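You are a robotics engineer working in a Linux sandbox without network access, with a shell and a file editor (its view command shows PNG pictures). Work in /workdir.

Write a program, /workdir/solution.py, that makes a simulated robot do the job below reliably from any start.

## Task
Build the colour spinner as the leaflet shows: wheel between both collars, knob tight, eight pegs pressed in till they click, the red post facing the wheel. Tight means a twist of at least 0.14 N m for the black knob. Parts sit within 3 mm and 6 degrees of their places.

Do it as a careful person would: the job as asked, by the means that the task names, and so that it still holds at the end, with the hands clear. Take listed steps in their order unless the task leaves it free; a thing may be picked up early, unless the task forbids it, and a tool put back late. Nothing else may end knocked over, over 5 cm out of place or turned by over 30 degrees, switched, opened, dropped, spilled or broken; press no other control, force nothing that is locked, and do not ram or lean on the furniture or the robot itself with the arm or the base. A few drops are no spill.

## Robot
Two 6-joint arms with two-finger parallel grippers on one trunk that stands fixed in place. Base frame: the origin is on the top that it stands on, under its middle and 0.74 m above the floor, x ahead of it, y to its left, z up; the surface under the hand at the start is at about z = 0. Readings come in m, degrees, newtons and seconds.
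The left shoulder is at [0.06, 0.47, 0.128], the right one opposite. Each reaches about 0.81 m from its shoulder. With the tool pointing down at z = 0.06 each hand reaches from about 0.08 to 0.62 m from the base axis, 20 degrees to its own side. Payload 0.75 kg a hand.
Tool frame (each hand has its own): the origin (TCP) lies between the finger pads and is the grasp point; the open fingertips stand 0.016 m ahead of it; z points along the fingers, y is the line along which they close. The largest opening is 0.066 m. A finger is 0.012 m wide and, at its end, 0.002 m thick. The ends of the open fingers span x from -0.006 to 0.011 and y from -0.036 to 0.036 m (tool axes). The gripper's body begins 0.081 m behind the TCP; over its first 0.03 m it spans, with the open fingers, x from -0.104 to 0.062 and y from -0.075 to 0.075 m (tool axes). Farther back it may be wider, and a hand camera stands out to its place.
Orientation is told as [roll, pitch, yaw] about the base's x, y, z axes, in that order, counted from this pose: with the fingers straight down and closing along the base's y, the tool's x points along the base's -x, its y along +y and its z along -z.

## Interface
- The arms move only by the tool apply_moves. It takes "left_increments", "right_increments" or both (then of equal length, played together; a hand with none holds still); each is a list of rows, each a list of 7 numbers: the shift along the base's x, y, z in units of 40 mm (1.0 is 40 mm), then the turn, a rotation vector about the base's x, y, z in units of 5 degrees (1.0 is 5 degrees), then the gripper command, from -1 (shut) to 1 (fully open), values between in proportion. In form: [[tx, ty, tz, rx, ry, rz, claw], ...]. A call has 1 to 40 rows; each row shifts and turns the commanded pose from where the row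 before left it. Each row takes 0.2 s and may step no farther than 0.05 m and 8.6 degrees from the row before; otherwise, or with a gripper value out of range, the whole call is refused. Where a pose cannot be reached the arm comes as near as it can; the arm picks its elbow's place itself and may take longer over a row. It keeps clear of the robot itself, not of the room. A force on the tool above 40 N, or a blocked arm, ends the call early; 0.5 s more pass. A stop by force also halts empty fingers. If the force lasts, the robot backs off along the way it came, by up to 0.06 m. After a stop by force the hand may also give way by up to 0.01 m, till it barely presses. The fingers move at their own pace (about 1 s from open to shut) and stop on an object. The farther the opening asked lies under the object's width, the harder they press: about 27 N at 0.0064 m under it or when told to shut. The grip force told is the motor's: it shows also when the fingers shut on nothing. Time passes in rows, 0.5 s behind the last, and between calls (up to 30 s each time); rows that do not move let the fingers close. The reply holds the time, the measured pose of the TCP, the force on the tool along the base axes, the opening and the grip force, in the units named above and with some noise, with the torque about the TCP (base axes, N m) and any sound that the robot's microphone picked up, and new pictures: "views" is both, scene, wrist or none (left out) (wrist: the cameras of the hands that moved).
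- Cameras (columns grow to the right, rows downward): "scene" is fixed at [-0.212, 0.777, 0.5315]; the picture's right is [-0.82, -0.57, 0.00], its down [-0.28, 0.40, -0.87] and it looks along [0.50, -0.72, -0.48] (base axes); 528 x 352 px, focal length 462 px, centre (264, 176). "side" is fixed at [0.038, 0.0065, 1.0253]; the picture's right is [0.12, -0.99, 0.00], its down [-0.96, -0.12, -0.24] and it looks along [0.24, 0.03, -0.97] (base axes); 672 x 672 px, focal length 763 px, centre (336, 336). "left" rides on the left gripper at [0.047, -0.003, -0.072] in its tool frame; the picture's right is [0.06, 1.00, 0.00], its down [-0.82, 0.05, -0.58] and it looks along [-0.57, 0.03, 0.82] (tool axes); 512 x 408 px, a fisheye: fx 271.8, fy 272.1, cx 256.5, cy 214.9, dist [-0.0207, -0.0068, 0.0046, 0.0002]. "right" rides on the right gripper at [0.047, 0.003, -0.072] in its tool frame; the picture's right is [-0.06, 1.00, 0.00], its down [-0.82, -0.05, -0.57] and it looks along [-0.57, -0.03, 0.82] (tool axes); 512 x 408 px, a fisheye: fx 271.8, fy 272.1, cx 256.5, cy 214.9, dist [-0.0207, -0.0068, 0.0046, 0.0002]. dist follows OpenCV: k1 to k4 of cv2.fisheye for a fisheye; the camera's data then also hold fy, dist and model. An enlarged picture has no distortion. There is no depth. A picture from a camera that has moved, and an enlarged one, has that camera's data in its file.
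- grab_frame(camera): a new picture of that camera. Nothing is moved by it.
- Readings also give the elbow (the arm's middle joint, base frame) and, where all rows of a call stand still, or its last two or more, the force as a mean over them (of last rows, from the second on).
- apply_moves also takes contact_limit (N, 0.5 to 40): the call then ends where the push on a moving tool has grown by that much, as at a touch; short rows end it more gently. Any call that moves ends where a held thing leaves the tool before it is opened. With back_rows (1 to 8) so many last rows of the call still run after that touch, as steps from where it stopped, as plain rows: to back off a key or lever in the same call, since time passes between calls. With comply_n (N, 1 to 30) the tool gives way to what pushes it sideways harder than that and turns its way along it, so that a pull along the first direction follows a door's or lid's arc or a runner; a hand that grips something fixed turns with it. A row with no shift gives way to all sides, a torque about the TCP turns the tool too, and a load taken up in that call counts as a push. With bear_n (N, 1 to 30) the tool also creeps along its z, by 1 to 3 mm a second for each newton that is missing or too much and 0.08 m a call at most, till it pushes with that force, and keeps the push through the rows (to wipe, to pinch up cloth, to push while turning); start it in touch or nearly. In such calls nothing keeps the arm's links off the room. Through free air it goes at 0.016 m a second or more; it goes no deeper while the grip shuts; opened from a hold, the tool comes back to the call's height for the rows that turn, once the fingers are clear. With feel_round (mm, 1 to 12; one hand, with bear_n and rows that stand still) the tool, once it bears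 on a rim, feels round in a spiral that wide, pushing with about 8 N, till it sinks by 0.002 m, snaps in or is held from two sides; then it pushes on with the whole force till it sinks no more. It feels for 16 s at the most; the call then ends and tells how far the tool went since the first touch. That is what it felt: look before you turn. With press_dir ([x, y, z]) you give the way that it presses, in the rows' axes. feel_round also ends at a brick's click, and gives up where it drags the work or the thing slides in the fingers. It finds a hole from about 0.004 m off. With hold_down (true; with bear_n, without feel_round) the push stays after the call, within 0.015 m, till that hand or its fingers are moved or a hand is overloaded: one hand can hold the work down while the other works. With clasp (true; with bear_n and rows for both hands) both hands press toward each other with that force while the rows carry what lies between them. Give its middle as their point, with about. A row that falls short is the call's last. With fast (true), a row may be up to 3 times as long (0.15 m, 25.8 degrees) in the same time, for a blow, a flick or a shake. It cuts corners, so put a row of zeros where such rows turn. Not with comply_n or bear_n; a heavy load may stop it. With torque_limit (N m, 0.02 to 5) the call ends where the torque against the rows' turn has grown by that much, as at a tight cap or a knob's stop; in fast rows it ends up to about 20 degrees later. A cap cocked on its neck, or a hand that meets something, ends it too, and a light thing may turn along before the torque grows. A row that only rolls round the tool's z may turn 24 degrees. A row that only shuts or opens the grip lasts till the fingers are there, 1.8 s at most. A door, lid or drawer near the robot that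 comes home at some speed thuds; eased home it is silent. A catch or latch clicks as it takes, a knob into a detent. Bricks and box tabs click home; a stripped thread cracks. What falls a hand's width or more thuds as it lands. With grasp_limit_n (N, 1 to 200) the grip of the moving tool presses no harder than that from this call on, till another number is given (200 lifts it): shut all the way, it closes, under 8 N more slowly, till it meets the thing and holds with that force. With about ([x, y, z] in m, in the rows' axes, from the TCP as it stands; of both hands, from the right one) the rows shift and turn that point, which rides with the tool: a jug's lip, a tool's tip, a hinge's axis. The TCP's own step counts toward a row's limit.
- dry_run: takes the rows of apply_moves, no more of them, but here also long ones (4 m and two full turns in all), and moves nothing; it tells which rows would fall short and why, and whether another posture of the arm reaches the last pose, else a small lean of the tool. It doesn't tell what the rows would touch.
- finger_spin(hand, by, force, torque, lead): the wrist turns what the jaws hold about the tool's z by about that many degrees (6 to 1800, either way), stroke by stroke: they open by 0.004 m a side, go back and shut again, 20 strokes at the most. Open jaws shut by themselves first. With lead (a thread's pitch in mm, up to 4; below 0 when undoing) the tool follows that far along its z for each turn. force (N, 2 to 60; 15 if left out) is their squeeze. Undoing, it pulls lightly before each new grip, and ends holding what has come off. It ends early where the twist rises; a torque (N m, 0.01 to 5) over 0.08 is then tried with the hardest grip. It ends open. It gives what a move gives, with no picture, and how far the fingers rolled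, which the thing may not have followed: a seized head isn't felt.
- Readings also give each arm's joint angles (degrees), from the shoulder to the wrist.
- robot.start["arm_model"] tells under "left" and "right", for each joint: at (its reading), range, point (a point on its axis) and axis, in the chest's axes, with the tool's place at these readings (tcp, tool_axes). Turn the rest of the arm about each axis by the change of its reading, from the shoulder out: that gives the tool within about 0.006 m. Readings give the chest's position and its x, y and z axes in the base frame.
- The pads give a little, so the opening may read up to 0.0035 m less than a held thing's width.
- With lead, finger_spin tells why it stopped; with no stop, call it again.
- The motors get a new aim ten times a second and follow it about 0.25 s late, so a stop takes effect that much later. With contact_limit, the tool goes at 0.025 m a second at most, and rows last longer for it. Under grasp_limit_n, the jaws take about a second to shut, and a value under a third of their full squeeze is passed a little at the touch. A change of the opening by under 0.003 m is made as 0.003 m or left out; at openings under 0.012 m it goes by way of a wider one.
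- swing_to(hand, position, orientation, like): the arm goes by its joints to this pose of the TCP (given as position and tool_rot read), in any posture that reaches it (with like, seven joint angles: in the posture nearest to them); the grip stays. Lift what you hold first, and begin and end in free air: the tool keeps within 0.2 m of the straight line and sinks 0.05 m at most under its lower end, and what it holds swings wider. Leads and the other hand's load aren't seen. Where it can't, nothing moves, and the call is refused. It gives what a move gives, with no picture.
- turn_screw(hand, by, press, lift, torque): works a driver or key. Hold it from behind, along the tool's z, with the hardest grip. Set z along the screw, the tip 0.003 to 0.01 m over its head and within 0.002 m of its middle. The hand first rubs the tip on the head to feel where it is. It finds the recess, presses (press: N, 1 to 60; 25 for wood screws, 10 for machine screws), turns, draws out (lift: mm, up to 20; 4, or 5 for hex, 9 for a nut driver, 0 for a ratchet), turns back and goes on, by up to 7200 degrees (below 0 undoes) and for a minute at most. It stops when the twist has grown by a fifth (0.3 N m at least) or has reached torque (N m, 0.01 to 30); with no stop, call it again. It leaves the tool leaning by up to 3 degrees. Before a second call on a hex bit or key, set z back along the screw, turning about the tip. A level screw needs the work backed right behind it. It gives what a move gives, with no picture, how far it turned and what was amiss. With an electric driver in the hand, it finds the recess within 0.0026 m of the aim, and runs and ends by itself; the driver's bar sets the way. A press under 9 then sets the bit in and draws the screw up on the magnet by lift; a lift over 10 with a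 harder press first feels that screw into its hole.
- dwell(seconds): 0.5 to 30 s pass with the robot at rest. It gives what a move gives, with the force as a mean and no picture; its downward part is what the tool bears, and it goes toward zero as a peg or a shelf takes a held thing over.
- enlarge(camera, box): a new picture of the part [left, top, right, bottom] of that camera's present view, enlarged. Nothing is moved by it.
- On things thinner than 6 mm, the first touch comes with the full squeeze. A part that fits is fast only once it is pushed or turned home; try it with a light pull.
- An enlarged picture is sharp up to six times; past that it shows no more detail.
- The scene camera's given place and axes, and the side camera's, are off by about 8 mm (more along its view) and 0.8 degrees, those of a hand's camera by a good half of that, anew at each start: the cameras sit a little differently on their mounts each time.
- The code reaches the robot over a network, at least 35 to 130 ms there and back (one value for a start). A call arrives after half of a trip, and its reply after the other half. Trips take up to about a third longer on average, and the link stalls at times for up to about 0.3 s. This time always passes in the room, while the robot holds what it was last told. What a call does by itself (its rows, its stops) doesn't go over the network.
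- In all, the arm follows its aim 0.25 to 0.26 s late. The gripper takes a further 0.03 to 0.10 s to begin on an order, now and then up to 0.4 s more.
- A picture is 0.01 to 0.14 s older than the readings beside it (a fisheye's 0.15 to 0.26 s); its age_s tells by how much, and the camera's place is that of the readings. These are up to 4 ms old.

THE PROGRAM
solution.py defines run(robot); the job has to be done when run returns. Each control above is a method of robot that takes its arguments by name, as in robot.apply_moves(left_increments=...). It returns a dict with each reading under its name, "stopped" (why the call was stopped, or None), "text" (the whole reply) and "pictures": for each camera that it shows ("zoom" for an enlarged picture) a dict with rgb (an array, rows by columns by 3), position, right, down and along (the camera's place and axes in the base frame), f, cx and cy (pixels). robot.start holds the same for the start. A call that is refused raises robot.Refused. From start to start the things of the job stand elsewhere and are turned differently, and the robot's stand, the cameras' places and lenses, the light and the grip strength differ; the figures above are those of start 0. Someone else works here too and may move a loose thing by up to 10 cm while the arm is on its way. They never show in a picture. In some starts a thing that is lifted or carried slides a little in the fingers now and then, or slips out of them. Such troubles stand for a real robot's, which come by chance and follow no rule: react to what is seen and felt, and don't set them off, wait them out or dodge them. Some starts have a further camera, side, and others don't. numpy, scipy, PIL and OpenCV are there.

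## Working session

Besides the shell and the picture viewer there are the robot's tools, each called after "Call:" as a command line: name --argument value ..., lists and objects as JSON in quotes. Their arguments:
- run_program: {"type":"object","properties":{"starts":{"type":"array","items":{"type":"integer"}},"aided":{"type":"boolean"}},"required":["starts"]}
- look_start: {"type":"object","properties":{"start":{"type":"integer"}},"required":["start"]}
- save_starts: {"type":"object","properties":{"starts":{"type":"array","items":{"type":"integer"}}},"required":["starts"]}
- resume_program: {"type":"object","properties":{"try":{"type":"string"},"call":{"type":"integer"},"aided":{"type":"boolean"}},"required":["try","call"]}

Start 0 reads:
clock: 0.0
left_position: [0.3398, 0.0939, 0.2145]
left_tool_rot: [1.1, 0.8, -0.3]
left_contact_force: [-0.7, 0.5, -1.0]
left_moment: [-0.04, -0.01, 0.05]
left_grip_width: 0.0659
left_grip_force: 0.0
left_joint angles: [53.3, 23.9, 0.0, 59.3, 0.0, 98.2, 53.0]
left_elbow: [0.1651, 0.329, 0.3777]
right_position: [0.3357, -0.2488, 0.2738]
right_tool_rot: [-0.6, 0.9, 0.2]
right_contact_force: [0.2, 0.4, 0.2]
right_moment: [0.01, -0.01, 0.02]
right_grip_width: 0.0659
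right_grip_force: 0.0
right_joint angles: [38.6, 0.2, 0.0, 81.0, 0.1, 99.9, 38.4]
right_elbow: [0.108, -0.4321, 0.4278]
chest position: [0.0, -0.0, 0.1279]
chest axes: [[1.0, 0.0004, 0.0], [-0.0004, 1.0, 0.0], [0.0, 0.0, 1.0]]
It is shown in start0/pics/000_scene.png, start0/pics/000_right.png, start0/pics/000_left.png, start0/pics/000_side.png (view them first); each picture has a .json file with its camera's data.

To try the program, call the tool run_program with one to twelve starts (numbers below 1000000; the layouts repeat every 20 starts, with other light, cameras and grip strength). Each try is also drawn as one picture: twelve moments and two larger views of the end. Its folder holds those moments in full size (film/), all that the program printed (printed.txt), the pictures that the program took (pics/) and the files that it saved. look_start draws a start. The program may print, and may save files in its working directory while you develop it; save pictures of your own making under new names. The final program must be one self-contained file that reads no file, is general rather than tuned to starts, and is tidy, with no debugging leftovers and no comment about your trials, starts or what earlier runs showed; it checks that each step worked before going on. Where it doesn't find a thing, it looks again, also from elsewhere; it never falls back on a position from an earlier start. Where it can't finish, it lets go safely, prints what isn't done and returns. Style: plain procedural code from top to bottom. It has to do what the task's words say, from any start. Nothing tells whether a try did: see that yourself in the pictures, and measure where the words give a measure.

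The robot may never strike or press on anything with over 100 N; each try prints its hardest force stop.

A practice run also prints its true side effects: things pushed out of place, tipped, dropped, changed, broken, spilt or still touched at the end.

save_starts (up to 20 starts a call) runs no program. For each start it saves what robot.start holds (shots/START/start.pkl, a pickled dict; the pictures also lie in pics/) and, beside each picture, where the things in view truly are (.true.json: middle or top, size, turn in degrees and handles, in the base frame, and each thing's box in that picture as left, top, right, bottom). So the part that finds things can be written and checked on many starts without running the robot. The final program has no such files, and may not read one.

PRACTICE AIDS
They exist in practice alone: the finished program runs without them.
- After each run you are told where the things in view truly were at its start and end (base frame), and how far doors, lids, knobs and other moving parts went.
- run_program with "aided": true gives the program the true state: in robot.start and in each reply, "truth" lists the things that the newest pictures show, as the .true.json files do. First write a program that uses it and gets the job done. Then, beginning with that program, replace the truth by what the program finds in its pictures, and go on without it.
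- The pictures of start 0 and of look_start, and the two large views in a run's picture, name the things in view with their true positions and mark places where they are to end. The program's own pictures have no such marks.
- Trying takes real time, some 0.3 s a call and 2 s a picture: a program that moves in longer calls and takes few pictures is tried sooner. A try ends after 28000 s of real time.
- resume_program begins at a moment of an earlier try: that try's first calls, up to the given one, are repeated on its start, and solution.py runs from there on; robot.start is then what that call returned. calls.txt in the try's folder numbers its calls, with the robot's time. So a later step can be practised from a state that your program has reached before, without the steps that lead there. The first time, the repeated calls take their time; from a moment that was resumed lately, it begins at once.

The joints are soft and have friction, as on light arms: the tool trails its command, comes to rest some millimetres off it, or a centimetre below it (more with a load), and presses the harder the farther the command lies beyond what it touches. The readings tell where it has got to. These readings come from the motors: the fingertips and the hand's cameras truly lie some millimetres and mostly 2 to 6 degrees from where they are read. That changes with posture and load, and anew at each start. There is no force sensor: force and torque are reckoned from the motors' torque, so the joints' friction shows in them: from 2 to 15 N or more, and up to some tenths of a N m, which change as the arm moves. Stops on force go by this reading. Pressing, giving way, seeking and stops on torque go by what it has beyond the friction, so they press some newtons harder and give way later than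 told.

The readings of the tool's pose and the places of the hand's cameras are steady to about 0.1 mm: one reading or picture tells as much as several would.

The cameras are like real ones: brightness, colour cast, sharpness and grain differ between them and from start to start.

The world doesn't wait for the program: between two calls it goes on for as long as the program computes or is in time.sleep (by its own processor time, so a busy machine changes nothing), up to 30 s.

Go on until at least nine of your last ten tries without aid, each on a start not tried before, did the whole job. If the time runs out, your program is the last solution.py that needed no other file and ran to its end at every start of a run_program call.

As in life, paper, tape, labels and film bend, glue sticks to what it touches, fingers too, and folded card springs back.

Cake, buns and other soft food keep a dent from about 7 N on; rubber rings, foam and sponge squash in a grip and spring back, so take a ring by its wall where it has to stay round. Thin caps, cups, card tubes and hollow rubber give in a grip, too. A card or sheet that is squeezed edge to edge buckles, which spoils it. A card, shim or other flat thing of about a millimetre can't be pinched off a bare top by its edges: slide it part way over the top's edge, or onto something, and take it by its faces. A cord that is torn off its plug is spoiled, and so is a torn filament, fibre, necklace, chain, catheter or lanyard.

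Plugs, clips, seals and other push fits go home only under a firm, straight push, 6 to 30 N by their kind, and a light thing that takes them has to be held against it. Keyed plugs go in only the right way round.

```bash
cd /workdir; ls -laR . | head -50; nproc; free -g; python3 -V; python3 -c "import cv2, scipy, numpy; print(cv2.__version__, scipy.__version__, numpy.__version__)"; pip list 2>/dev/null
```

```text
.:
total 16
drwxr-xr-x  4 agent agent 4096 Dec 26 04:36 .
drwxr-xr-x 22 root  root  4096 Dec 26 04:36 ..
drwxr-xr-x  2 agent agent 4096 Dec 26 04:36 pics
drwxr-xr-x  3 agent agent 4096 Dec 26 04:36 start0

./pics:
total 8
drwxr-xr-x 2 agent agent 4096 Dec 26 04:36 .
drwxr-xr-x 4 agent agent 4096 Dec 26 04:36 ..

./start0:
total 12
drwxr-xr-x 3 agent agent 4096 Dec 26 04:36 .
drwxr-xr-x 4 agent agent 4096 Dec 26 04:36 ..
drwxr-xr-x 2 agent agent 4096 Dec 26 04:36 pics

./start0/pics:
total 1536
drwxr-xr-x 2 agent agent   4096 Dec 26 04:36 .
drwxr-xr-x 3 agent agent   4096 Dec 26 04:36 ..
-rw-r--r-- 1 agent agent    275 Jan  1  1970 000_left.json
-rw-r--r-- 1 agent agent 277647 Jan  1  1970 000_left.png
-rw-r--r-- 1 agent agent    276 Jan  1  1970 000_right.json
-rw-r--r-- 1 agent agent 253806 Jan  1  1970 000_right.png
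-rw-r--r-- 1 agent agent    197 Jan  1  1970 000_scene.json
-rw-r--r-- 1 agent agent 339655 Jan  1  1970 000_scene.png
-rw-r--r-- 1 agent agent    197 Jan  1  1970 000_side.json
-rw-r--r-- 1 agent agent 673548 Jan  1  1970 000_side.png
2
               total        used        free      shared  buff/cache   available
Mem:               3           0           3           0           0           3
Swap:              0           0           0
Python 3.13.15
4.12.0 1.16.1 2.3.5
```

View /workdir/start0/pics/000_scene.png

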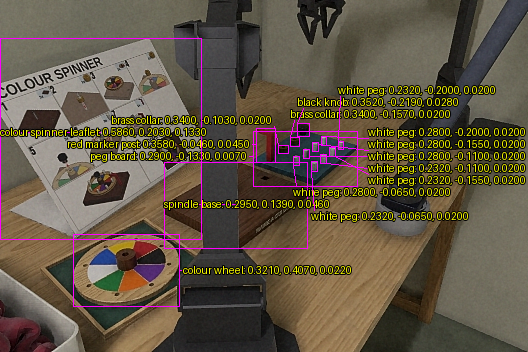

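View /workdir/start0/pics/000_side.png

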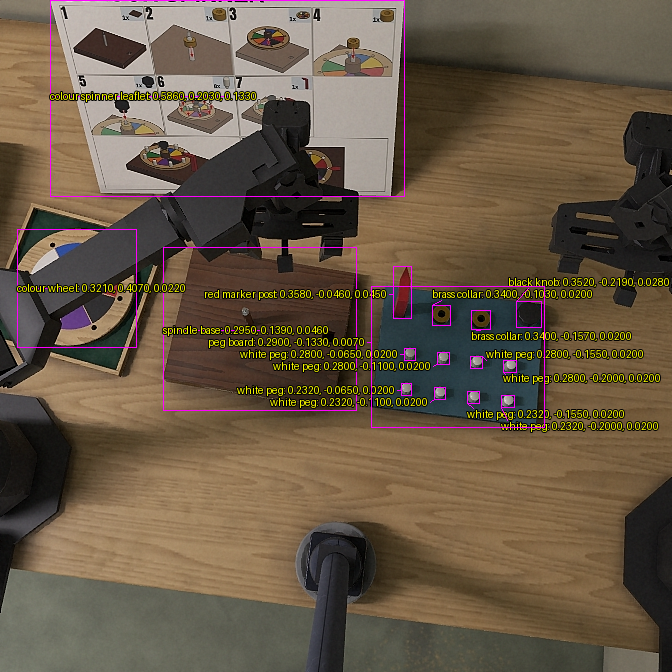

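View /workdir/start0/pics/000_left.png

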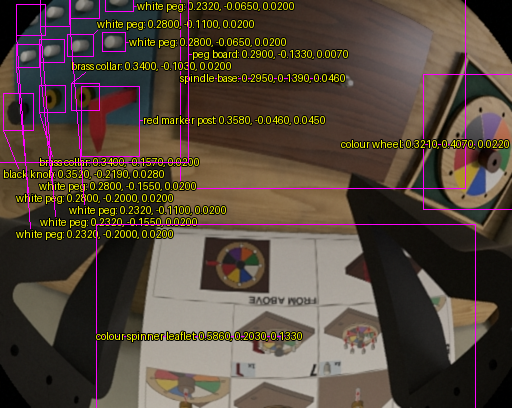

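View /workdir/start0/pics/000_right.png

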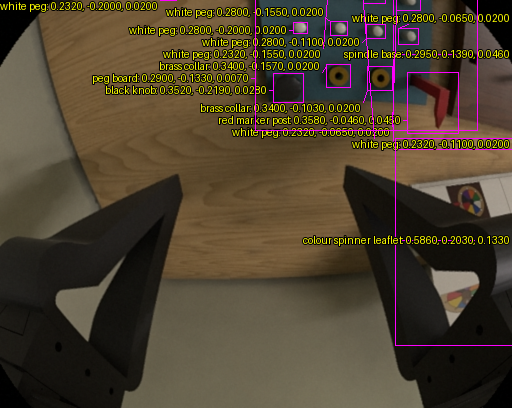

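Call:
save_starts --starts '[0,1,2,3,4,5,6,7,8,9,10,11,12,13,14,15,16,17,18,19]'

```text
shots/0: start.pkl, pics/000_scene.true.json, pics/000_right.true.json, pics/000_left.true.json, pics/000_side.true.json
shots/1: start.pkl, pics/000_scene.true.json, pics/000_right.true.json, pics/000_left.true.json, pics/000_side.true.json
shots/2: start.pkl, pics/000_scene.true.json, pics/000_right.true.json, pics/000_left.true.json, pics/000_side.true.json
shots/3: start.pkl, pics/000_scene.true.json, pics/000_right.true.json, pics/000_left.true.json, pics/000_side.true.json
shots/4: start.pkl, pics/000_scene.true.json, pics/000_right.true.json, pics/000_left.true.json, pics/000_side.true.json
shots/5: start.pkl, pics/000_scene.true.json, pics/000_right.true.json, pics/000_left.true.json, pics/000_side.true.json
shots/6: start.pkl, pics/000_scene.true.json, pics/000_right.true.json, pics/000_left.true.json, pics/000_side.true.json
shots/7: start.pkl, pics/000_scene.true.json, pics/000_right.true.json, pics/000_left.true.json, pics/000_side.true.json
shots/8: start.pkl, pics/000_scene.true.json, pics/000_right.true.json, pics/000_left.true.json, pics/000_side.true.json
shots/9: start.pkl, pics/000_scene.true.json, pics/000_right.true.json, pics/000_left.true.json, pics/000_side.true.json
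shots/10: start.pkl, pics/000_scene.true.json, pics/000_right.true.json, pics/000_left.true.json, pics/000_side.true.json
shots/11: start.pkl, pics/000_scene.true.json, pics/000_right.true.json, pics/000_left.true.json, pics/000_side.true.json
shots/12: start.pkl, pics/000_scene.true.json, pics/000_right.true.json, pics/000_left.true.json, pics/000_side.true.json
shots/13: start.pkl, pics/000_scene.true.json, pics/000_right.true.json, pics/000_left.true.json, pics/000_side.true.json
shots/14: start.pkl, pics/000_scene.true.json, pics/000_right.true.json, pics/000_left.true.json, pics/000_side.true.json
shots/15: start.pkl, pics/000_scene.true.json, pics/000_right.true.json, pics/000_left.true.json, pics/000_side.true.json
shots/16: start.pkl, pics/000_scene.true.json, pics/000_right.true.json, pics/000_left.true.json, pics/000_side.true.json
shots/17: start.pkl, pics/000_scene.true.json, pics/000_right.true.json, pics/000_left.true.json, pics/000_side.true.json
shots/18: start.pkl, pics/000_scene.true.json, pics/000_right.true.json, pics/000_left.true.json, pics/000_side.true.json
shots/19: start.pkl, pics/000_scene.true.json, pics/000_right.true.json, pics/000_left.true.json, pics/000_side.true.json
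```

```bash
cd /workdir; cat start0/pics/*.json; ls -R shots | head -40; which gcc g++ cc; python3 -m pip list 2>/dev/null; python3 -c "import matplotlib; print(matplotlib.__version__)"
```

```text
{"position": [0.2943, 0.0892, 0.2869], "right": [-0.0543, 0.9984, 0.0196], "down": [0.8249, 0.0338, 0.5643], "along": [0.5628, 0.0468, -0.8253], "f": 271.8, "cx": 256.5, "cy": 214.9, "fy": 272.1, "dist": [-0.0207, -0.0068, 0.0046, 0.0002], "model": "fisheye", "age_s": 0.206}{"position": [0.2899, -0.2463, 0.345], "right": [0.0551, 0.9984, -0.0116], "down": [0.8262, -0.0391, 0.562], "along": [0.5606, -0.0406, -0.8271], "f": 271.8, "cx": 256.5, "cy": 214.9, "fy": 272.1, "dist": [-0.0207, -0.0068, 0.0046, 0.0002], "model": "fisheye", "age_s": 0.218}{"position": [-0.212, 0.777, 0.5315], "right": [-0.8208, -0.5713, 0.0], "down": [-0.277, 0.3979, -0.8746], "along": [0.4996, -0.7178, -0.4848], "f": 462.0, "cx": 264.0, "cy": 176.0, "age_s": 0.098}{"position": [0.038, 0.0065, 1.0253], "right": [0.1186, -0.9929, 0.0], "down": [-0.9643, -0.1151, -0.2386], "along": [0.2369, 0.0283, -0.9711], "f": 762.8, "cx": 336.0, "cy": 336.0, "age_s": 0.088}shots:
0
1
10
11
12
13
14
15
16
17
18
19
2
3
4
5
6
7
8
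9

shots/0:
pics
start.pkl

shots/0/pics:
000_left.json
000_left.png
000_left.true.json
000_right.json
000_right.png
000_right.true.json
000_scene.json
000_scene.png
000_scene.true.json
000_side.json
000_side.png
000_side.true.json
which: no gcc in (/usr/local/sbin:/usr/local/bin:/usr/sbin:/usr/bin:/sbin:/bin)
which: no g++ in (/usr/local/sbin:/usr/local/bin:/usr/sbin:/usr/bin:/sbin:/bin)
which: no cc in (/usr/local/sbin:/usr/local/bin:/usr/sbin:/usr/bin:/sbin:/bin)
Traceback (most recent call last):
  File "<string>", line 1, in <module>
    import matplotlib; print(matplotlib.__version__)
    ^^^^^^^^^^^^^^^^^
ModuleNotFoundError: No module named 'matplotlib'
```

```bash
cd /workdir; cat shots/0/pics/000_side.true.json; echo; python3 -c "
import pickle
d=pickle.load(open('shots/0/start.pkl','rb'))
for k,v in d.items():
    if k=='pictures':
        for c,p in v.items(): print(c,{a:(b if a!='rgb' else b.shape) for a,b in p.items()})
    else: print(k,repr(v))
"
```

```text
{"time_s": 0.0, "things": [{"name": "spindle base", "centre": [0.295, 0.139, 0.046], "size": [0.23, 0.19, 0.091], "yaw": -93.0, "tilt": 0, "foot_top_z": [0.0, 0.091], "box": [163, 247, 356, 410]}, {"name": "brass collar", "centre": [0.34, -0.103, 0.02], "size": [0.024, 0.024, 0.012], "yaw": -90.0, "tilt": 0, "foot_top_z": [0.014, 0.026], "box": [432, 305, 450, 325]}, {"name": "colour wheel", "centre": [0.321, 0.407, 0.022], "size": [0.17, 0.17, 0.032], "yaw": -99.0, "tilt": 0, "foot_top_z": [0.006, 0.038], "box": [17, 229, 136, 347]}, {"name": "brass collar", "centre": [0.34, -0.157, 0.02], "size": [0.024, 0.024, 0.012], "yaw": -90.0, "tilt": 0, "foot_top_z": [0.014, 0.026], "box": [471, 310, 490, 329]}, {"name": "red marker post", "centre": [0.358, -0.046, 0.045], "size": [0.049, 0.014, 0.082], "yaw":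 -180.0, "tilt": 0, "foot_top_z": [0.004, 0.086], "box": [393, 266, 411, 318]}, {"name": "black knob", "centre": [0.352, -0.219, 0.028], "size": [0.032, 0.032, 0.027], "yaw": -45.0, "tilt": 0, "foot_top_z": [0.014, 0.041], "box": [516, 301, 541, 327]}, {"name": "white peg", "centre": [0.28, -0.065, 0.02], "size": [0.013, 0.013, 0.028], "yaw": -90.0, "tilt": 0, "foot_top_z": [0.006, 0.034], "box": [404, 348, 415, 360]}, {"name": "white peg", "centre": [0.28, -0.11, 0.02], "size": [0.013, 0.013, 0.028], "yaw": -90.0, "tilt": 0, "foot_top_z": [0.006, 0.034], "box": [437, 352, 449, 364]}, {"name": "white peg", "centre": [0.28, -0.155, 0.02], "size": [0.013, 0.013, 0.028], "yaw": -90.0, "tilt": 0, "foot_top_z": [0.006, 0.034], "box": [470, 356, 482, 368]}, {"name": "white peg", "centre": [0.28, -0.2, 0.02], "size": [0.013, 0.013, 0.028], "yaw": -90.0, "tilt": 0, "foot_top_z": [0.006, 0.034], "box": [503, 360, 516, 372]}, {"name": "white peg", "centre": [0.232, -0.065, 0.02], "size": [0.013, 0.013, 0.028], "yaw": -90.0, "tilt": 0, "foot_top_z": [0.006, 0.034], "box": [401, 383, 411, 395]}, {"name": "white peg", "centre": [0.232, -0.11, 0.02], "size": [0.013, 0.013, 0.028], "yaw": -90.0, "tilt": 0, "foot_top_z": [0.006, 0.034], "box": [434, 387, 445, 399]}, {"name": "white peg", "centre": [0.232, -0.155, 0.02], "size": [0.013, 0.013, 0.028], "yaw": -90.0, "tilt": 0, "foot_top_z": [0.006, 0.034], "box": [467, 391, 479, 403]}, {"name": "white peg", "centre": [0.232, -0.2, 0.02], "size": [0.013, 0.013, 0.028], "yaw": -90.0, "tilt": 0, "foot_top_z": [0.006, 0.034], "box": [501, 395, 514, 407]}, {"name": "peg board", "centre": [0.29, -0.133, 0.007], "size": [0.22, 0.17, 0.014], "yaw": -90.0, "tilt": 0, "foot_top_z": [0.0, 0.014], "box": [371, 286, 544, 427]}, {"name": "colour spinner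 leaflet", "centre": [0.586, 0.203, 0.133], "size": [0.42, 0.193, 0.265], "yaw": -84.0, "tilt": 0, "foot_top_z": [0.0, 0.265], "box": [50, 0, 404, 196]}]}
stopped None
text 'clock: 0.0\nleft_position: [0.3398, 0.0939, 0.2145]\nleft_tool_rot: [1.1, 0.8, -0.3]\nleft_contact_force: [-0.7, 0.5, -1.0]\nleft_moment: [-0.04, -0.01, 0.05]\nleft_grip_width: 0.0659\nleft_grip_force: 0.0\nleft_joint angles: [53.3, 23.9, 0.0, 59.3, 0.0, 98.2, 53.0]\nleft_elbow: [0.1651, 0.329, 0.3777]\nright_position: [0.3357, -0.2488, 0.2738]\nright_tool_rot: [-0.6, 0.9, 0.2]\nright_contact_force: [0.2, 0.4, 0.2]\nright_moment: [0.01, -0.01, 0.02]\nright_grip_width: 0.0659\nright_grip_force: 0.0\nright_joint angles: [38.6, 0.2, 0.0, 81.0, 0.1, 99.9, 38.4]\nright_elbow: [0.108, -0.4321, 0.4278]\nchest position: [0.0, -0.0, 0.1279]\nchest axes: [[1.0, 0.0004, 0.0], [-0.0004, 1.0, 0.0], [0.0, 0.0, 1.0]]'
clock 0.0
left_position [0.3398, 0.0939, 0.2145]
left_tool_rot [1.1, 0.8, -0.3]
left_contact_force [-0.7, 0.5, -1.0]
left_moment [-0.04, -0.01, 0.05]
left_grip_width 0.0659
left_grip_force 0.0
left_joint angles [53.3, 23.9, 0.0, 59.3, 0.0, 98.2, 53.0]
left_elbow [0.1651, 0.329, 0.3777]
right_position [0.3357, -0.2488, 0.2738]
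right_tool_rot [-0.6, 0.9, 0.2]
right_contact_force [0.2, 0.4, 0.2]
right_moment [0.01, -0.01, 0.02]
right_grip_width 0.0659
right_grip_force 0.0
right_joint angles [38.6, 0.2, 0.0, 81.0, 0.1, 99.9, 38.4]
right_elbow [0.108, -0.4321, 0.4278]
chest position [0.0, -0.0, 0.1279]
chest axes [[1.0, 0.0004, 0.0], [-0.0004, 1.0, 0.0], [0.0, 0.0, 1.0]]
scene {'position': array([-0.212 ,  0.777 ,  0.5315]), 'right': array([-0.8208, -0.5713,  0.    ]), 'down': array([-0.277 ,  0.3979, -0.8746]), 'along': array([ 0.4996, -0.7178, -0.4848]), 'f': 462.0, 'cx': 264.0, 'cy': 176.0, 'age_s': 0.098, 'rgb': (352, 528, 3)}
right {'position': array([ 0.2899, -0.2463,  0.345 ]), 'right': array([ 0.0551,  0.9984, -0.0116]), 'down': array([ 0.8262, -0.0391,  0.562 ]), 'along': array([ 0.5606, -0.0406, -0.8271]), 'f': 271.8, 'cx': 256.5, 'cy': 214.9, 'fy': 272.1, 'dist': array([-0.0207, -0.0068,  0.0046,  0.0002]), 'model': 'fisheye', 'age_s': 0.218, 'rgb': (408, 512, 3)}
left {'position': array([0.2943, 0.0892, 0.2869]), 'right': array([-0.0543,  0.9984,  0.0196]), 'down': array([0.8249, 0.0338, 0.5643]), 'along': array([ 0.5628,  0.0468, -0.8253]), 'f': 271.8, 'cx': 256.5, 'cy': 214.9, 'fy': 272.1, 'dist': array([-0.0207, -0.0068,  0.0046,  0.0002]), 'model': 'fisheye', 'age_s': 0.206, 'rgb': (408, 512, 3)}
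side {'position': array([0.038 , 0.0065, 1.0253]), 'right': array([ 0.1186, -0.9929,  0.    ]), 'down': array([-0.9643, -0.1151, -0.2386]), 'along': array([ 0.2369,  0.0283, -0.9711]), 'f': 762.8, 'cx': 336.0, 'cy': 336.0, 'age_s': 0.088, 'rgb': (672, 672, 3)}
arm_model {'left': {'at': [53.35, 23.85, 0.0, 59.27, 0.01, 98.24, 52.95], 'range': [[-175.0, 175.0], [-104.0, 70.0], [0.0, 0.0], [2.0, 178.0], [-175.0, 175.0], [-105.0, 126.0], [-175.0, 175.0]], 'point': [[0.06, 0.47, -0.048], [0.06, 0.47, 0.0], [0.06, 0.47, 0.0], [0.1649, 0.329, 0.2503], [0.2835, 0.1697, 0.2743], [0.3427, 0.09, 0.2863], [0.3412, 0.092, 0.1816]], 'axis': [[0.0, 0.0, -1.0], [0.8023, 0.5969, 0.0], [0.0, 0.0, 0.0], [0.8023, 0.5969, 0.0], [-0.5926, 0.7965, -0.1198], [0.8023, 0.5969, -0.0001], [0.0143, -0.019, 0.9997]], 'slides': [False, False, False, False, False, False, False], 'tcp': [0.3399, 0.0938, 0.0866], 'tool_axes': [[-0.9999, 0.006, 0.0136], [0.0063, 0.9998, 0.0189], [-0.0135, 0.019, -0.9997]]}, 'right': {'at': [38.65, 0.23, 0.0, 81.01, 0.13, 99.89, 38.43], 'range': [[-175.0, 175.0], [-104.0, 70.0], [0.0, 0.0], [2.0, 178.0], [-175.0, 175.0], [-105.0, 126.0], [-175.0, 175.0]], 'point': [[0.06, -0.47, -0.048], [0.06, -0.47, 0.0], [0.06, -0.47, 0.0], [0.1074, -0.4321, 0.2998], [0.2618, -0.3086, 0.3303], [0.339, -0.2469, 0.3455], [0.3373, -0.248, 0.2408]], 'axis': [[0.0, 0.0, 1.0], [-0.6245, 0.781, 0.0], [0.0, 0.0, 0.0], [-0.6245, 0.781, 0.0], [0.7719, 0.6172, 0.1524], [-0.6248, 0.7808, 0.0023], [-0.0167, -0.0104, -0.9998]], 'slides': [False, False, False, False, False, False, False], 'tcp': [0.3357, -0.249, 0.1458], 'tool_axes': [[-0.9999, -0.0033, 0.016], [-0.0035, 0.9999, -0.0104], [-0.0159, -0.0104, -0.9998]]}}
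```

```bash
cd /workdir; mkdir -p v; python3 -c "
import cv2,numpy as np
for name,(w,h) in dict(side=(400,400),scene=(400,267)).items():
    ims=[cv2.resize(cv2.imread(f'shots/{i}/pics/000_{name}.png'),(w,h),interpolation=cv2.INTER_AREA) for i in range(20)]
    for i,im in enumerate(ims): cv2.putText(im,str(i),(5,25),0,0.8,(0,255,255),2)
    cv2.imwrite(f'v/all_{name}.png',np.vstack([np.hstack(ims[r*5:r*5+5]) for r in range(4)]))
"
```

```text
(no output)
```

View /workdir/v/all_side.png

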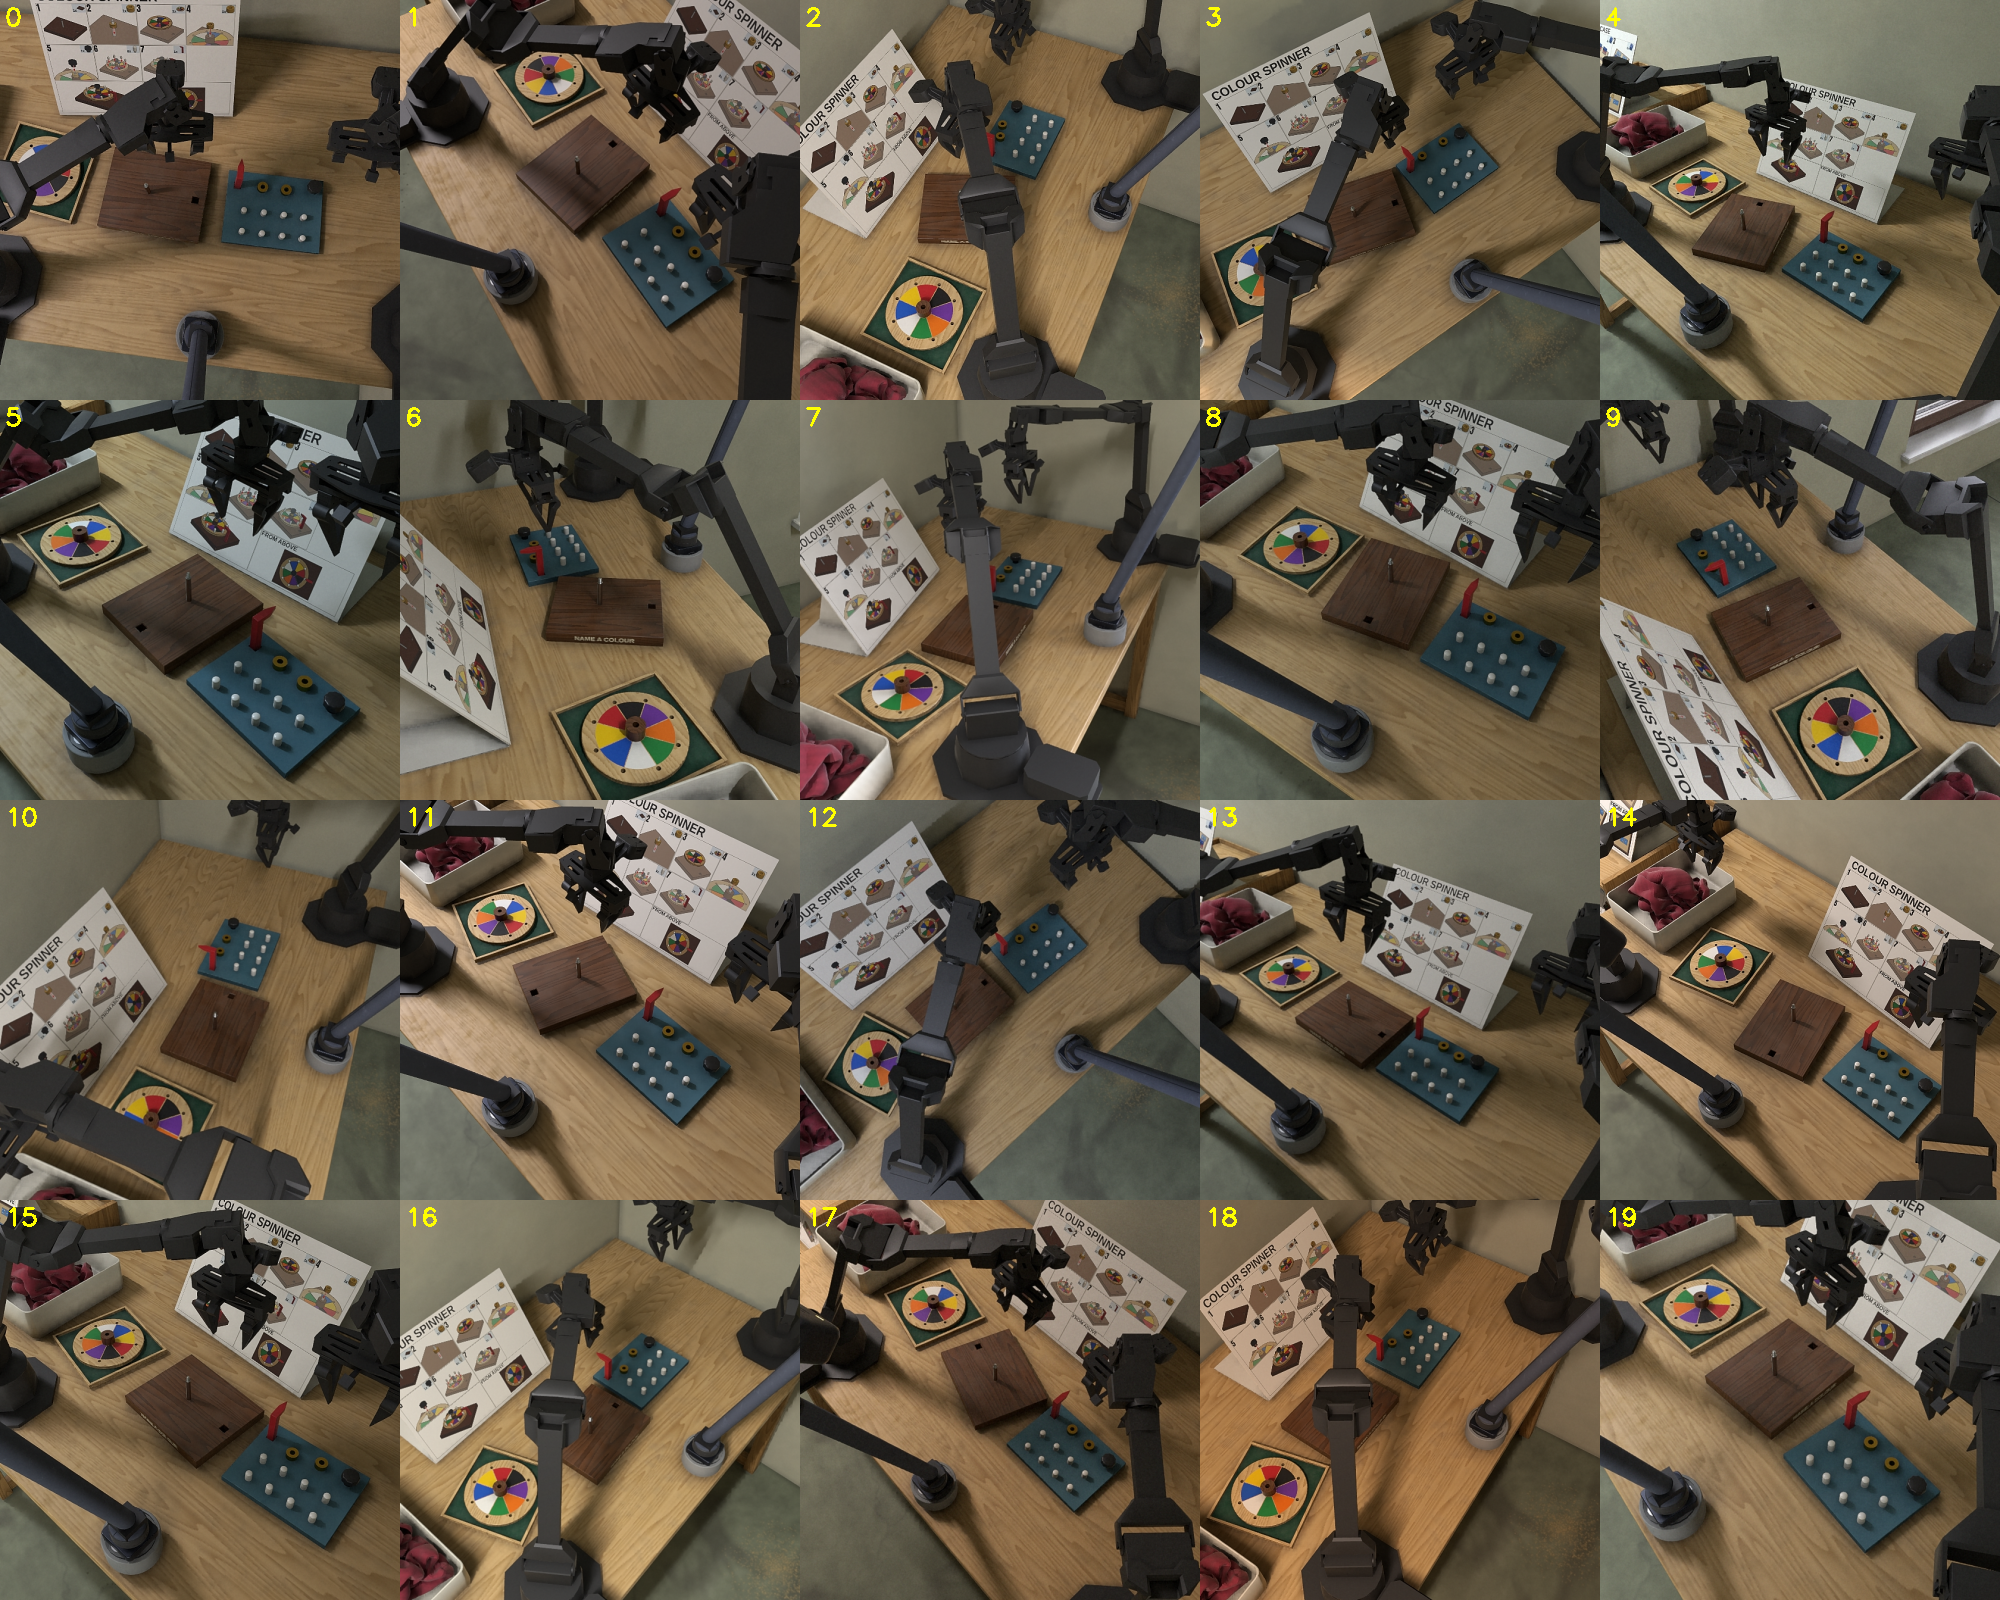

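View /workdir/v/all_scene.png

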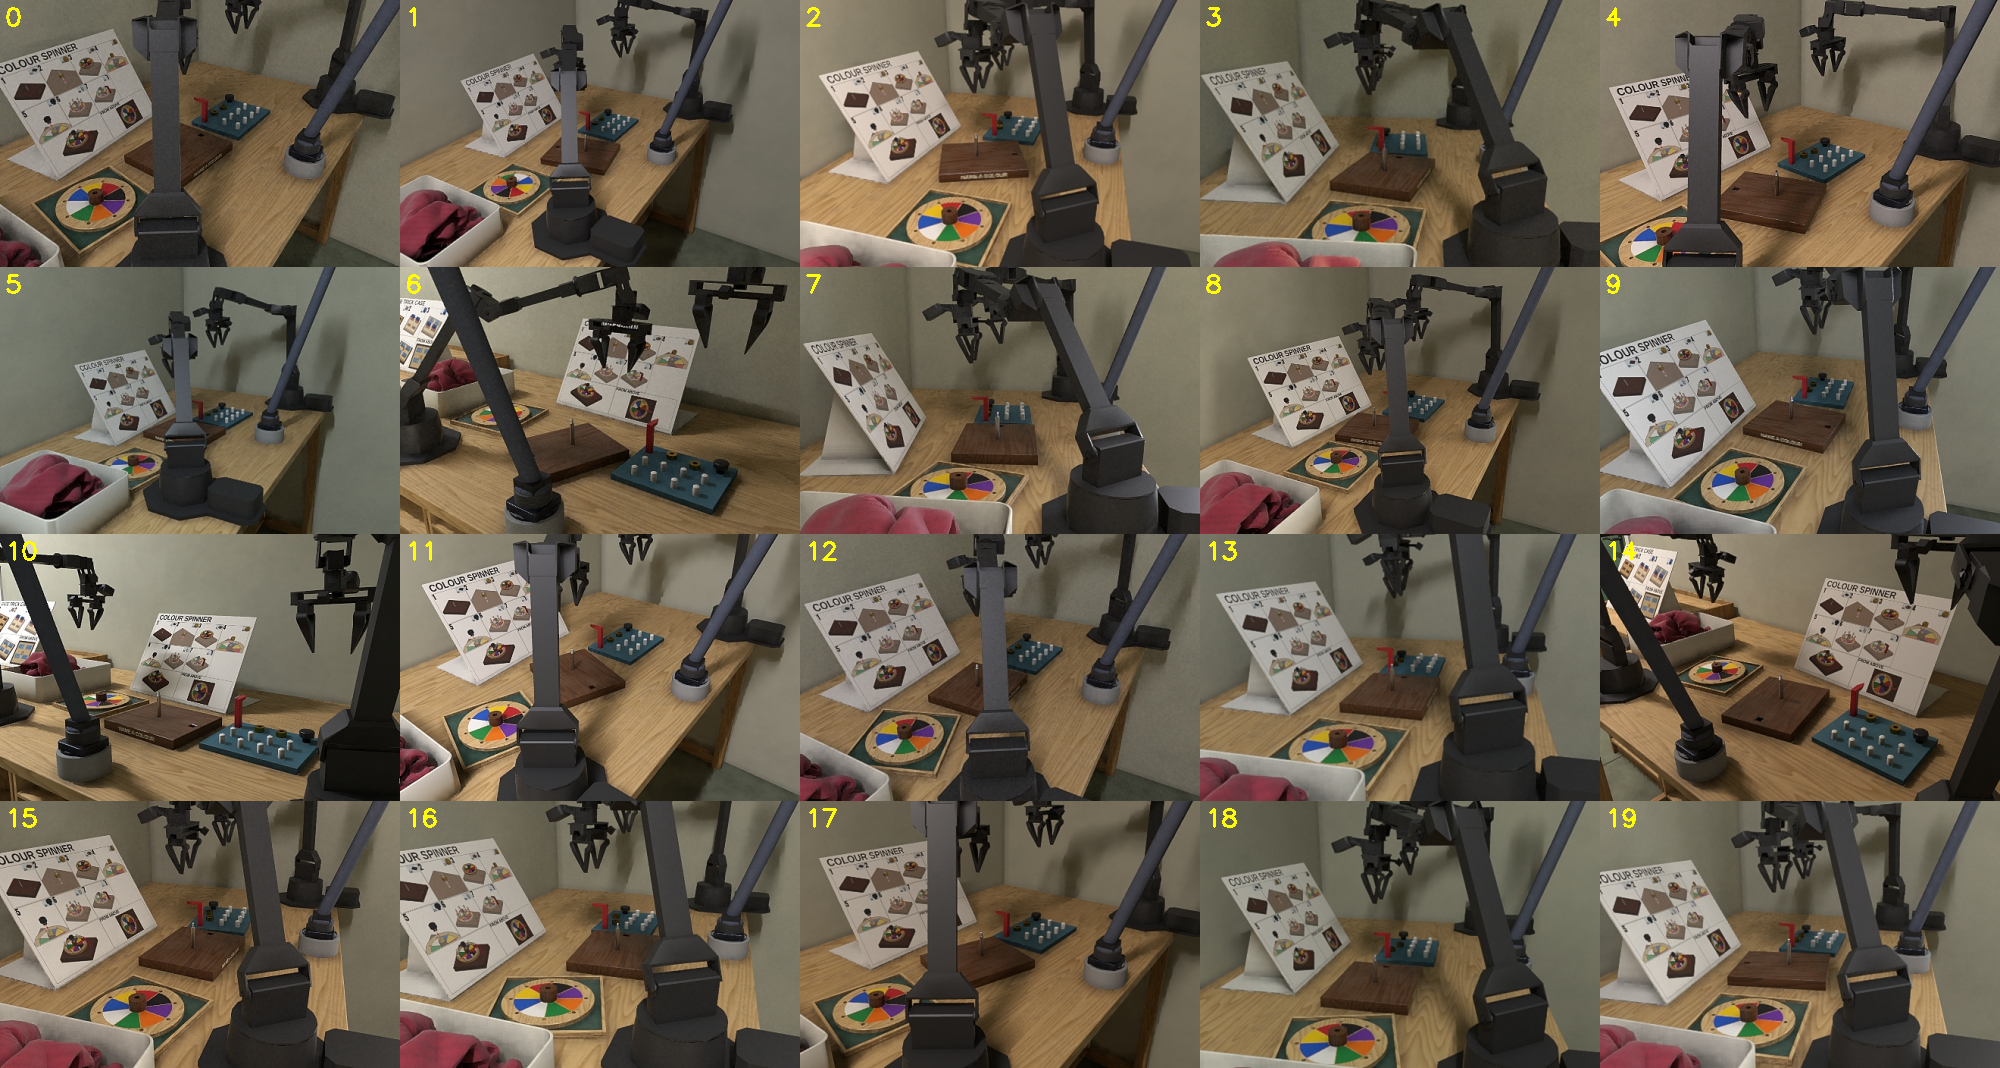

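```bash
cd /workdir; python3 -c "
import json,pickle,glob
for i in range(20):
    T={}
    for f in glob.glob(f'shots/{i}/pics/*.true.json'):
        for t in json.load(open(f))['things']:
            T[(t['name'],tuple(t['centre']))]=t
    d=pickle.load(open(f'shots/{i}/start.pkl','rb'))
    print(i,list(d['pictures']),d['left_position'],d['right_position'],d['chest position'], d['pictures']['scene']['position'],d['pictures']['side']['position'])
    print('   ',' | '.join(f\"{t['name'][:12]} {t['centre'][:2]} {t['yaw']}\" for k,t in sorted(T.items()) if t['name'] not in('white peg','brass collar','black knob')))
" | cut -c1-330
```

```text
0 ['scene', 'right', 'left', 'side'] [0.3398, 0.0939, 0.2145] [0.3357, -0.2488, 0.2738] [0.0, -0.0, 0.1279] [-0.212   0.777   0.5315] [0.038  0.0065 1.0253]
    colour spinn [0.586, 0.203] -84.0 | colour wheel [0.321, 0.407] -99.0 | peg board [0.29, -0.133] -90.0 | red marker p [0.358, -0.046] -180.0 | spindle base [0.295, 0.139] -93.0
1 ['scene', 'right', 'left', 'side'] [0.3496, 0.0441, 0.2143] [0.2741, -0.2243, 0.2998] [0.0, -0.0001, 0.1281] [-0.3844  1.0916  0.6512] [ 0.0054 -0.3203  0.8894]
    colour spinn [0.589, 0.078] -86.0 | colour wheel [0.322, 0.41] 125.0 | peg board [0.285, -0.133] -89.0 | red marker p [0.351, -0.045] -179.0 | spindle base [0.249, 0.131] 11.0
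2 ['scene', 'right', 'left', 'side'] [0.3398, 0.0934, 0.2156] [0.3567, -0.2163, 0.217] [0.0001, 0.0, 0.1281] [0.0371 0.9153 0.4238] [-0.0579  0.7703  1.1515]
    colour spinn [0.595, 0.092] -93.0 | colour wheel [0.29, 0.415] -91.0 | peg board [0.29, -0.133] -90.0 | red marker p [0.358, -0.046] -180.0 | spindle base [0.321, 0.132] -157.0
3 ['scene', 'right', 'left', 'side'] [0.3493, 0.0448, 0.2144] [0.3604, -0.2098, 0.2172] [0.0, -0.0002, 0.1279] [0.1901 0.971  0.3324] [-0.0325  0.2238  0.9894]
    colour spinn [0.573, 0.088] -91.0 | colour wheel [0.303, 0.407] -96.0 | peg board [0.282, -0.134] -87.0 | red marker p [0.345, -0.044] -177.0 | spindle base [0.291, 0.133] -104.0
4 ['scene', 'right', 'left', 'side'] [0.3373, 0.1004, 0.2158] [0.4039, -0.3162, 0.2435] [0.0001, 0.0001, 0.1281] [-0.3003  0.7059  0.4807] [-0.2433 -0.4386  0.6979]
    colour spinn [0.57, 0.101] -86.0 | colour wheel [0.299, 0.394] -92.0 | peg board [0.29, -0.133] -90.0 | red marker p [0.358, -0.046] 180.0 | spindle base [0.251, 0.137] 21.0
5 ['scene', 'right', 'left', 'side'] [0.3492, 0.0443, 0.2146] [0.2937, -0.1969, 0.303] [-0.0, 0.0002, 0.128] [-0.3646  1.1724  0.4738] [-0.1984 -0.4114  0.7224]
    colour spinn [0.535, 0.103] -86.0 | colour wheel [0.27, 0.413] -99.0 | peg board [0.241, -0.13] -95.0 | red marker p [0.316, -0.049] 175.0 | spindle base [0.277, 0.11] 175.0
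6 ['scene', 'right', 'left', 'side'] [0.3488, 0.0503, 0.2147] [0.2781, -0.2185, 0.3046] [0.0001, -0.0, 0.1281] [-0.3836 -0.3986  0.4354] [0.5106 0.8361 0.64  ]
    colour spinn [0.584, 0.165] -92.0 | colour wheel [0.307, 0.433] -83.0 | peg board [0.29, -0.133] -90.0 | red marker p [0.358, -0.046] 180.0 | spindle base [0.239, 0.123] 156.0
7 ['scene', 'right', 'left', 'side'] [0.3496, 0.0447, 0.2138] [0.3074, -0.174, 0.2438] [0.0, -0.0001, 0.1281] [0.1677 0.9933 0.3205] [-0.2582  1.069   0.7867]
    colour spinn [0.586, 0.134] -81.0 | colour wheel [0.311, 0.392] -104.0 | peg board [0.282, -0.132] -86.0 | red marker p [0.344, -0.04] -176.0 | spindle base [0.271, 0.132] -87.0
8 ['scene', 'right', 'left', 'side'] [0.3392, 0.0947, 0.2151] [0.306, -0.177, 0.2738] [0.0, 0.0001, 0.1278] [-0.247   1.1088  0.5332] [-0.194  -0.2526  0.7771]
    colour spinn [0.572, 0.115] -96.0 | colour wheel [0.314, 0.36] -89.0 | peg board [0.29, -0.133] -90.0 | red marker p [0.358, -0.046] -180.0 | spindle base [0.311, 0.12] -171.0
9 ['scene', 'right', 'left', 'side'] [0.2788, 0.0765, 0.2753] [0.3589, -0.2716, 0.2645] [-0.0, -0.0, 0.1281] [0.0711 0.9113 0.4476] [0.6002 0.6207 0.7894]
    colour spinn [0.574, 0.249] -91.0 | colour wheel [0.341, 0.408] -96.0 | peg board [0.29, -0.133] -90.0 | red marker p [0.358, -0.046] -180.0 | spindle base [0.312, 0.131] 173.0
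10 ['scene', 'right', 'left', 'side'] [0.395, 0.469, 0.2321] [0.2699, -0.3681, 0.2393] [-0.0, -0.0, 0.128] [-0.4098 -0.5438  0.3223] [0.0892 0.584  0.8858]Traceback (most recent call last):
  File "<string>", line 10, in <module>
    print('   ',' | '.join(f"{t['name'][:12]} {t['centre'][:2]} {t['yaw']}" for k,t in sorted(T.items()) if t['name'] not in('white peg','brass collar','black knob')))
                ~~~~~~~~~~^^^^^^^^^^^^^^^^^^^^^^^^^^^^^^^^^^^^^^^^^^^^^^^^^^^^^^^^^^^^^^^^^^^^^^^^^^^^^^^^^^^^^^^^^^^^^^^^^^^^^^^^^^^^^^^^^^^^^^^^^^^^^^^^^^^^^^^^^^^^
  File "<string>", line 10, in <genexpr>
    print('   ',' | '.join(f"{t['name'][:12]} {t['centre'][:2]} {t['yaw']}" for k,t in sorted(T.items()) if t['name'] not in('white peg','brass collar','black knob')))
                                                                 ~^^^^^^^
KeyError: 'yaw'
```

```bash
cd /workdir; python3 -c "
import json,pickle,glob
for i in range(20):
    T={}
    for f in glob.glob(f'shots/{i}/pics/*.true.json'):
        for t in json.load(open(f))['things']:
            T[(t['name'],tuple(t['centre']))]=t
    d=pickle.load(open(f'shots/{i}/start.pkl','rb'))
    if i>=10: print(i,d['left_position'],d['right_position'],d['left_tool_rot'],d['right_tool_rot'])
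    if i>=10: print('   ',' | '.join(f\"{t['name'][:12]} {t['centre'][:3]} {t.get('yaw')}\" for k,t in sorted(T.items()) if t['name'] not in('white peg','brass collar','black knob')))
    print(i,{c:(p['rgb'].shape,p['f'],p['cx'],p['cy'],p.get('fy'),p.get('dist')) for c,p in d['pictures'].items() if c in('left','right')})
    print('   ',{t['name']:t['size'] for t in T.values() if t['name'] not in ('colour spinner leaflet',)}) if i in (0,1,5,10,13) else 0
" | cut -c1-630
```

```text
0 {'right': ((408, 512, 3), 271.8, 256.5, 214.9, 272.1, array([-0.0207, -0.0068,  0.0046,  0.0002])), 'left': ((408, 512, 3), 271.8, 256.5, 214.9, 272.1, array([-0.0207, -0.0068,  0.0046,  0.0002]))}
    {'spindle base': [0.23, 0.19, 0.091], 'brass collar': [0.024, 0.024, 0.012], 'colour wheel': [0.17, 0.17, 0.032], 'red marker post': [0.049, 0.014, 0.082], 'black knob': [0.032, 0.032, 0.027], 'white peg': [0.013, 0.013, 0.028], 'peg board': [0.22, 0.17, 0.014]}
1 {'right': ((408, 512, 3), 271.8, 256.5, 214.9, 272.1, array([-0.0207, -0.0068,  0.0046,  0.0002])), 'left': ((408, 512, 3), 271.8, 256.5, 214.9, 272.1, array([-0.0207, -0.0068,  0.0046,  0.0002]))}
    {'spindle base': [0.23, 0.19, 0.091], 'brass collar': [0.024, 0.024, 0.012], 'colour wheel': [0.17, 0.17, 0.032], 'red marker post': [0.049, 0.014, 0.082], 'black knob': [0.032, 0.032, 0.027], 'white peg': [0.013, 0.013, 0.028], 'peg board': [0.22, 0.17, 0.014]}
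2 {'right': ((408, 512, 3), 271.8, 256.5, 214.9, 272.1, array([-0.0207, -0.0068,  0.0046,  0.0002])), 'left': ((408, 512, 3), 271.8, 256.5, 214.9, 272.1, array([-0.0207, -0.0068,  0.0046,  0.0002]))}
3 {'right': ((408, 512, 3), 271.8, 256.5, 214.9, 272.1, array([-0.0207, -0.0068,  0.0046,  0.0002])), 'left': ((408, 512, 3), 271.8, 256.5, 214.9, 272.1, array([-0.0207, -0.0068,  0.0046,  0.0002]))}
4 {'right': ((408, 512, 3), 271.8, 256.5, 214.9, 272.1, array([-0.0207, -0.0068,  0.0046,  0.0002])), 'left': ((408, 512, 3), 271.8, 256.5, 214.9, 272.1, array([-0.0207, -0.0068,  0.0046,  0.0002]))}
5 {'right': ((408, 512, 3), 271.8, 256.5, 214.9, 272.1, array([-0.0207, -0.0068,  0.0046,  0.0002])), 'left': ((408, 512, 3), 271.8, 256.5, 214.9, 272.1, array([-0.0207, -0.0068,  0.0046,  0.0002]))}
    {'spindle base': [0.23, 0.19, 0.091], 'brass collar': [0.024, 0.024, 0.012], 'colour wheel': [0.17, 0.17, 0.032], 'red marker post': [0.049, 0.014, 0.082], 'black knob': [0.032, 0.032, 0.027], 'white peg': [0.013, 0.013, 0.028], 'peg board': [0.22, 0.17, 0.014]}
6 {'right': ((408, 512, 3), 271.8, 256.5, 214.9, 272.1, array([-0.0207, -0.0068,  0.0046,  0.0002])), 'left': ((408, 512, 3), 271.8, 256.5, 214.9, 272.1, array([-0.0207, -0.0068,  0.0046,  0.0002]))}
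7 {'right': ((408, 512, 3), 271.8, 256.5, 214.9, 272.1, array([-0.0207, -0.0068,  0.0046,  0.0002])), 'left': ((408, 512, 3), 271.8, 256.5, 214.9, 272.1, array([-0.0207, -0.0068,  0.0046,  0.0002]))}
8 {'right': ((408, 512, 3), 271.8, 256.5, 214.9, 272.1, array([-0.0207, -0.0068,  0.0046,  0.0002])), 'left': ((408, 512, 3), 271.8, 256.5, 214.9, 272.1, array([-0.0207, -0.0068,  0.0046,  0.0002]))}
9 {'right': ((408, 512, 3), 271.8, 256.5, 214.9, 272.1, array([-0.0207, -0.0068,  0.0046,  0.0002])), 'left': ((408, 512, 3), 271.8, 256.5, 214.9, 272.1, array([-0.0207, -0.0068,  0.0046,  0.0002]))}
10 [0.395, 0.469, 0.2321] [0.2699, -0.3681, 0.2393] [0.1, 1.1, 0.0] [-0.3, 0.9, 0.2]
    colour wheel [0.305, 0.306, 0.022] -95.0 | red marker p [0.358, -0.146, 0.045] -180.0 | red t-shirt [0.344, 0.576, 0.05] None | spindle base [0.264, 0.026, 0.046] -93.0 | washing bask [0.35, 0.58, 0.043] -180.0
10 {'right': ((408, 512, 3), 271.8, 256.5, 214.9, 272.1, array([-0.0207, -0.0068,  0.0046,  0.0002])), 'left': ((408, 512, 3), 271.8, 256.5, 214.9, 272.1, array([-0.0207, -0.0068,  0.0046,  0.0002]))}Traceback (most recent call last):
  File "<string>", line 12, in <module>
    print('   ',{t['name']:t['size'] for t in T.values() if t['name'] not in ('colour spinner leaflet',)}) if i in (0,1,5,10,13) else 0
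                           ~^^^^^^^^
KeyError: 'size'
```

Call:
look_start --start 5

```text
clock: 0.0
left_position: [0.3492, 0.0443, 0.2146]
left_tool_rot: [1.1, 0.8, -0.5]
left_contact_force: [-0.3, -0.8, 0.1]
left_moment: [0.01, -0.01, -0.01]
left_grip_width: 0.066
left_grip_force: 0.1
left_joint angles: [55.8, 38.2, 0.0, 34.9, 0.1, 108.3, 55.3]
left_elbow: [0.1899, 0.2781, 0.3271]
right_position: [0.2937, -0.1969, 0.303]
right_tool_rot: [-0.6, 0.8, 0.4]
right_contact_force: [-0.2, 0.2, -0.8]
right_moment: [-0.01, 0.0, 0.03]
right_grip_width: 0.066
right_grip_force: 0.2
right_joint angles: [49.3, 2.6, 0.0, 72.4, 0.2, 106.1, 49.0]
right_elbow: [0.1079, -0.414, 0.425]
chest position: [-0.0, 0.0002, 0.128]
chest axes: [[1.0, 0.0004, 0.0], [-0.0004, 1.0, 0.0], [0.0, 0.0, 1.0]]
pictures: runs/002_start5/pics/000_scene.png, runs/002_start5/pics/000_right.png, runs/002_start5/pics/000_left.png, runs/002_start5/pics/000_side.png
```

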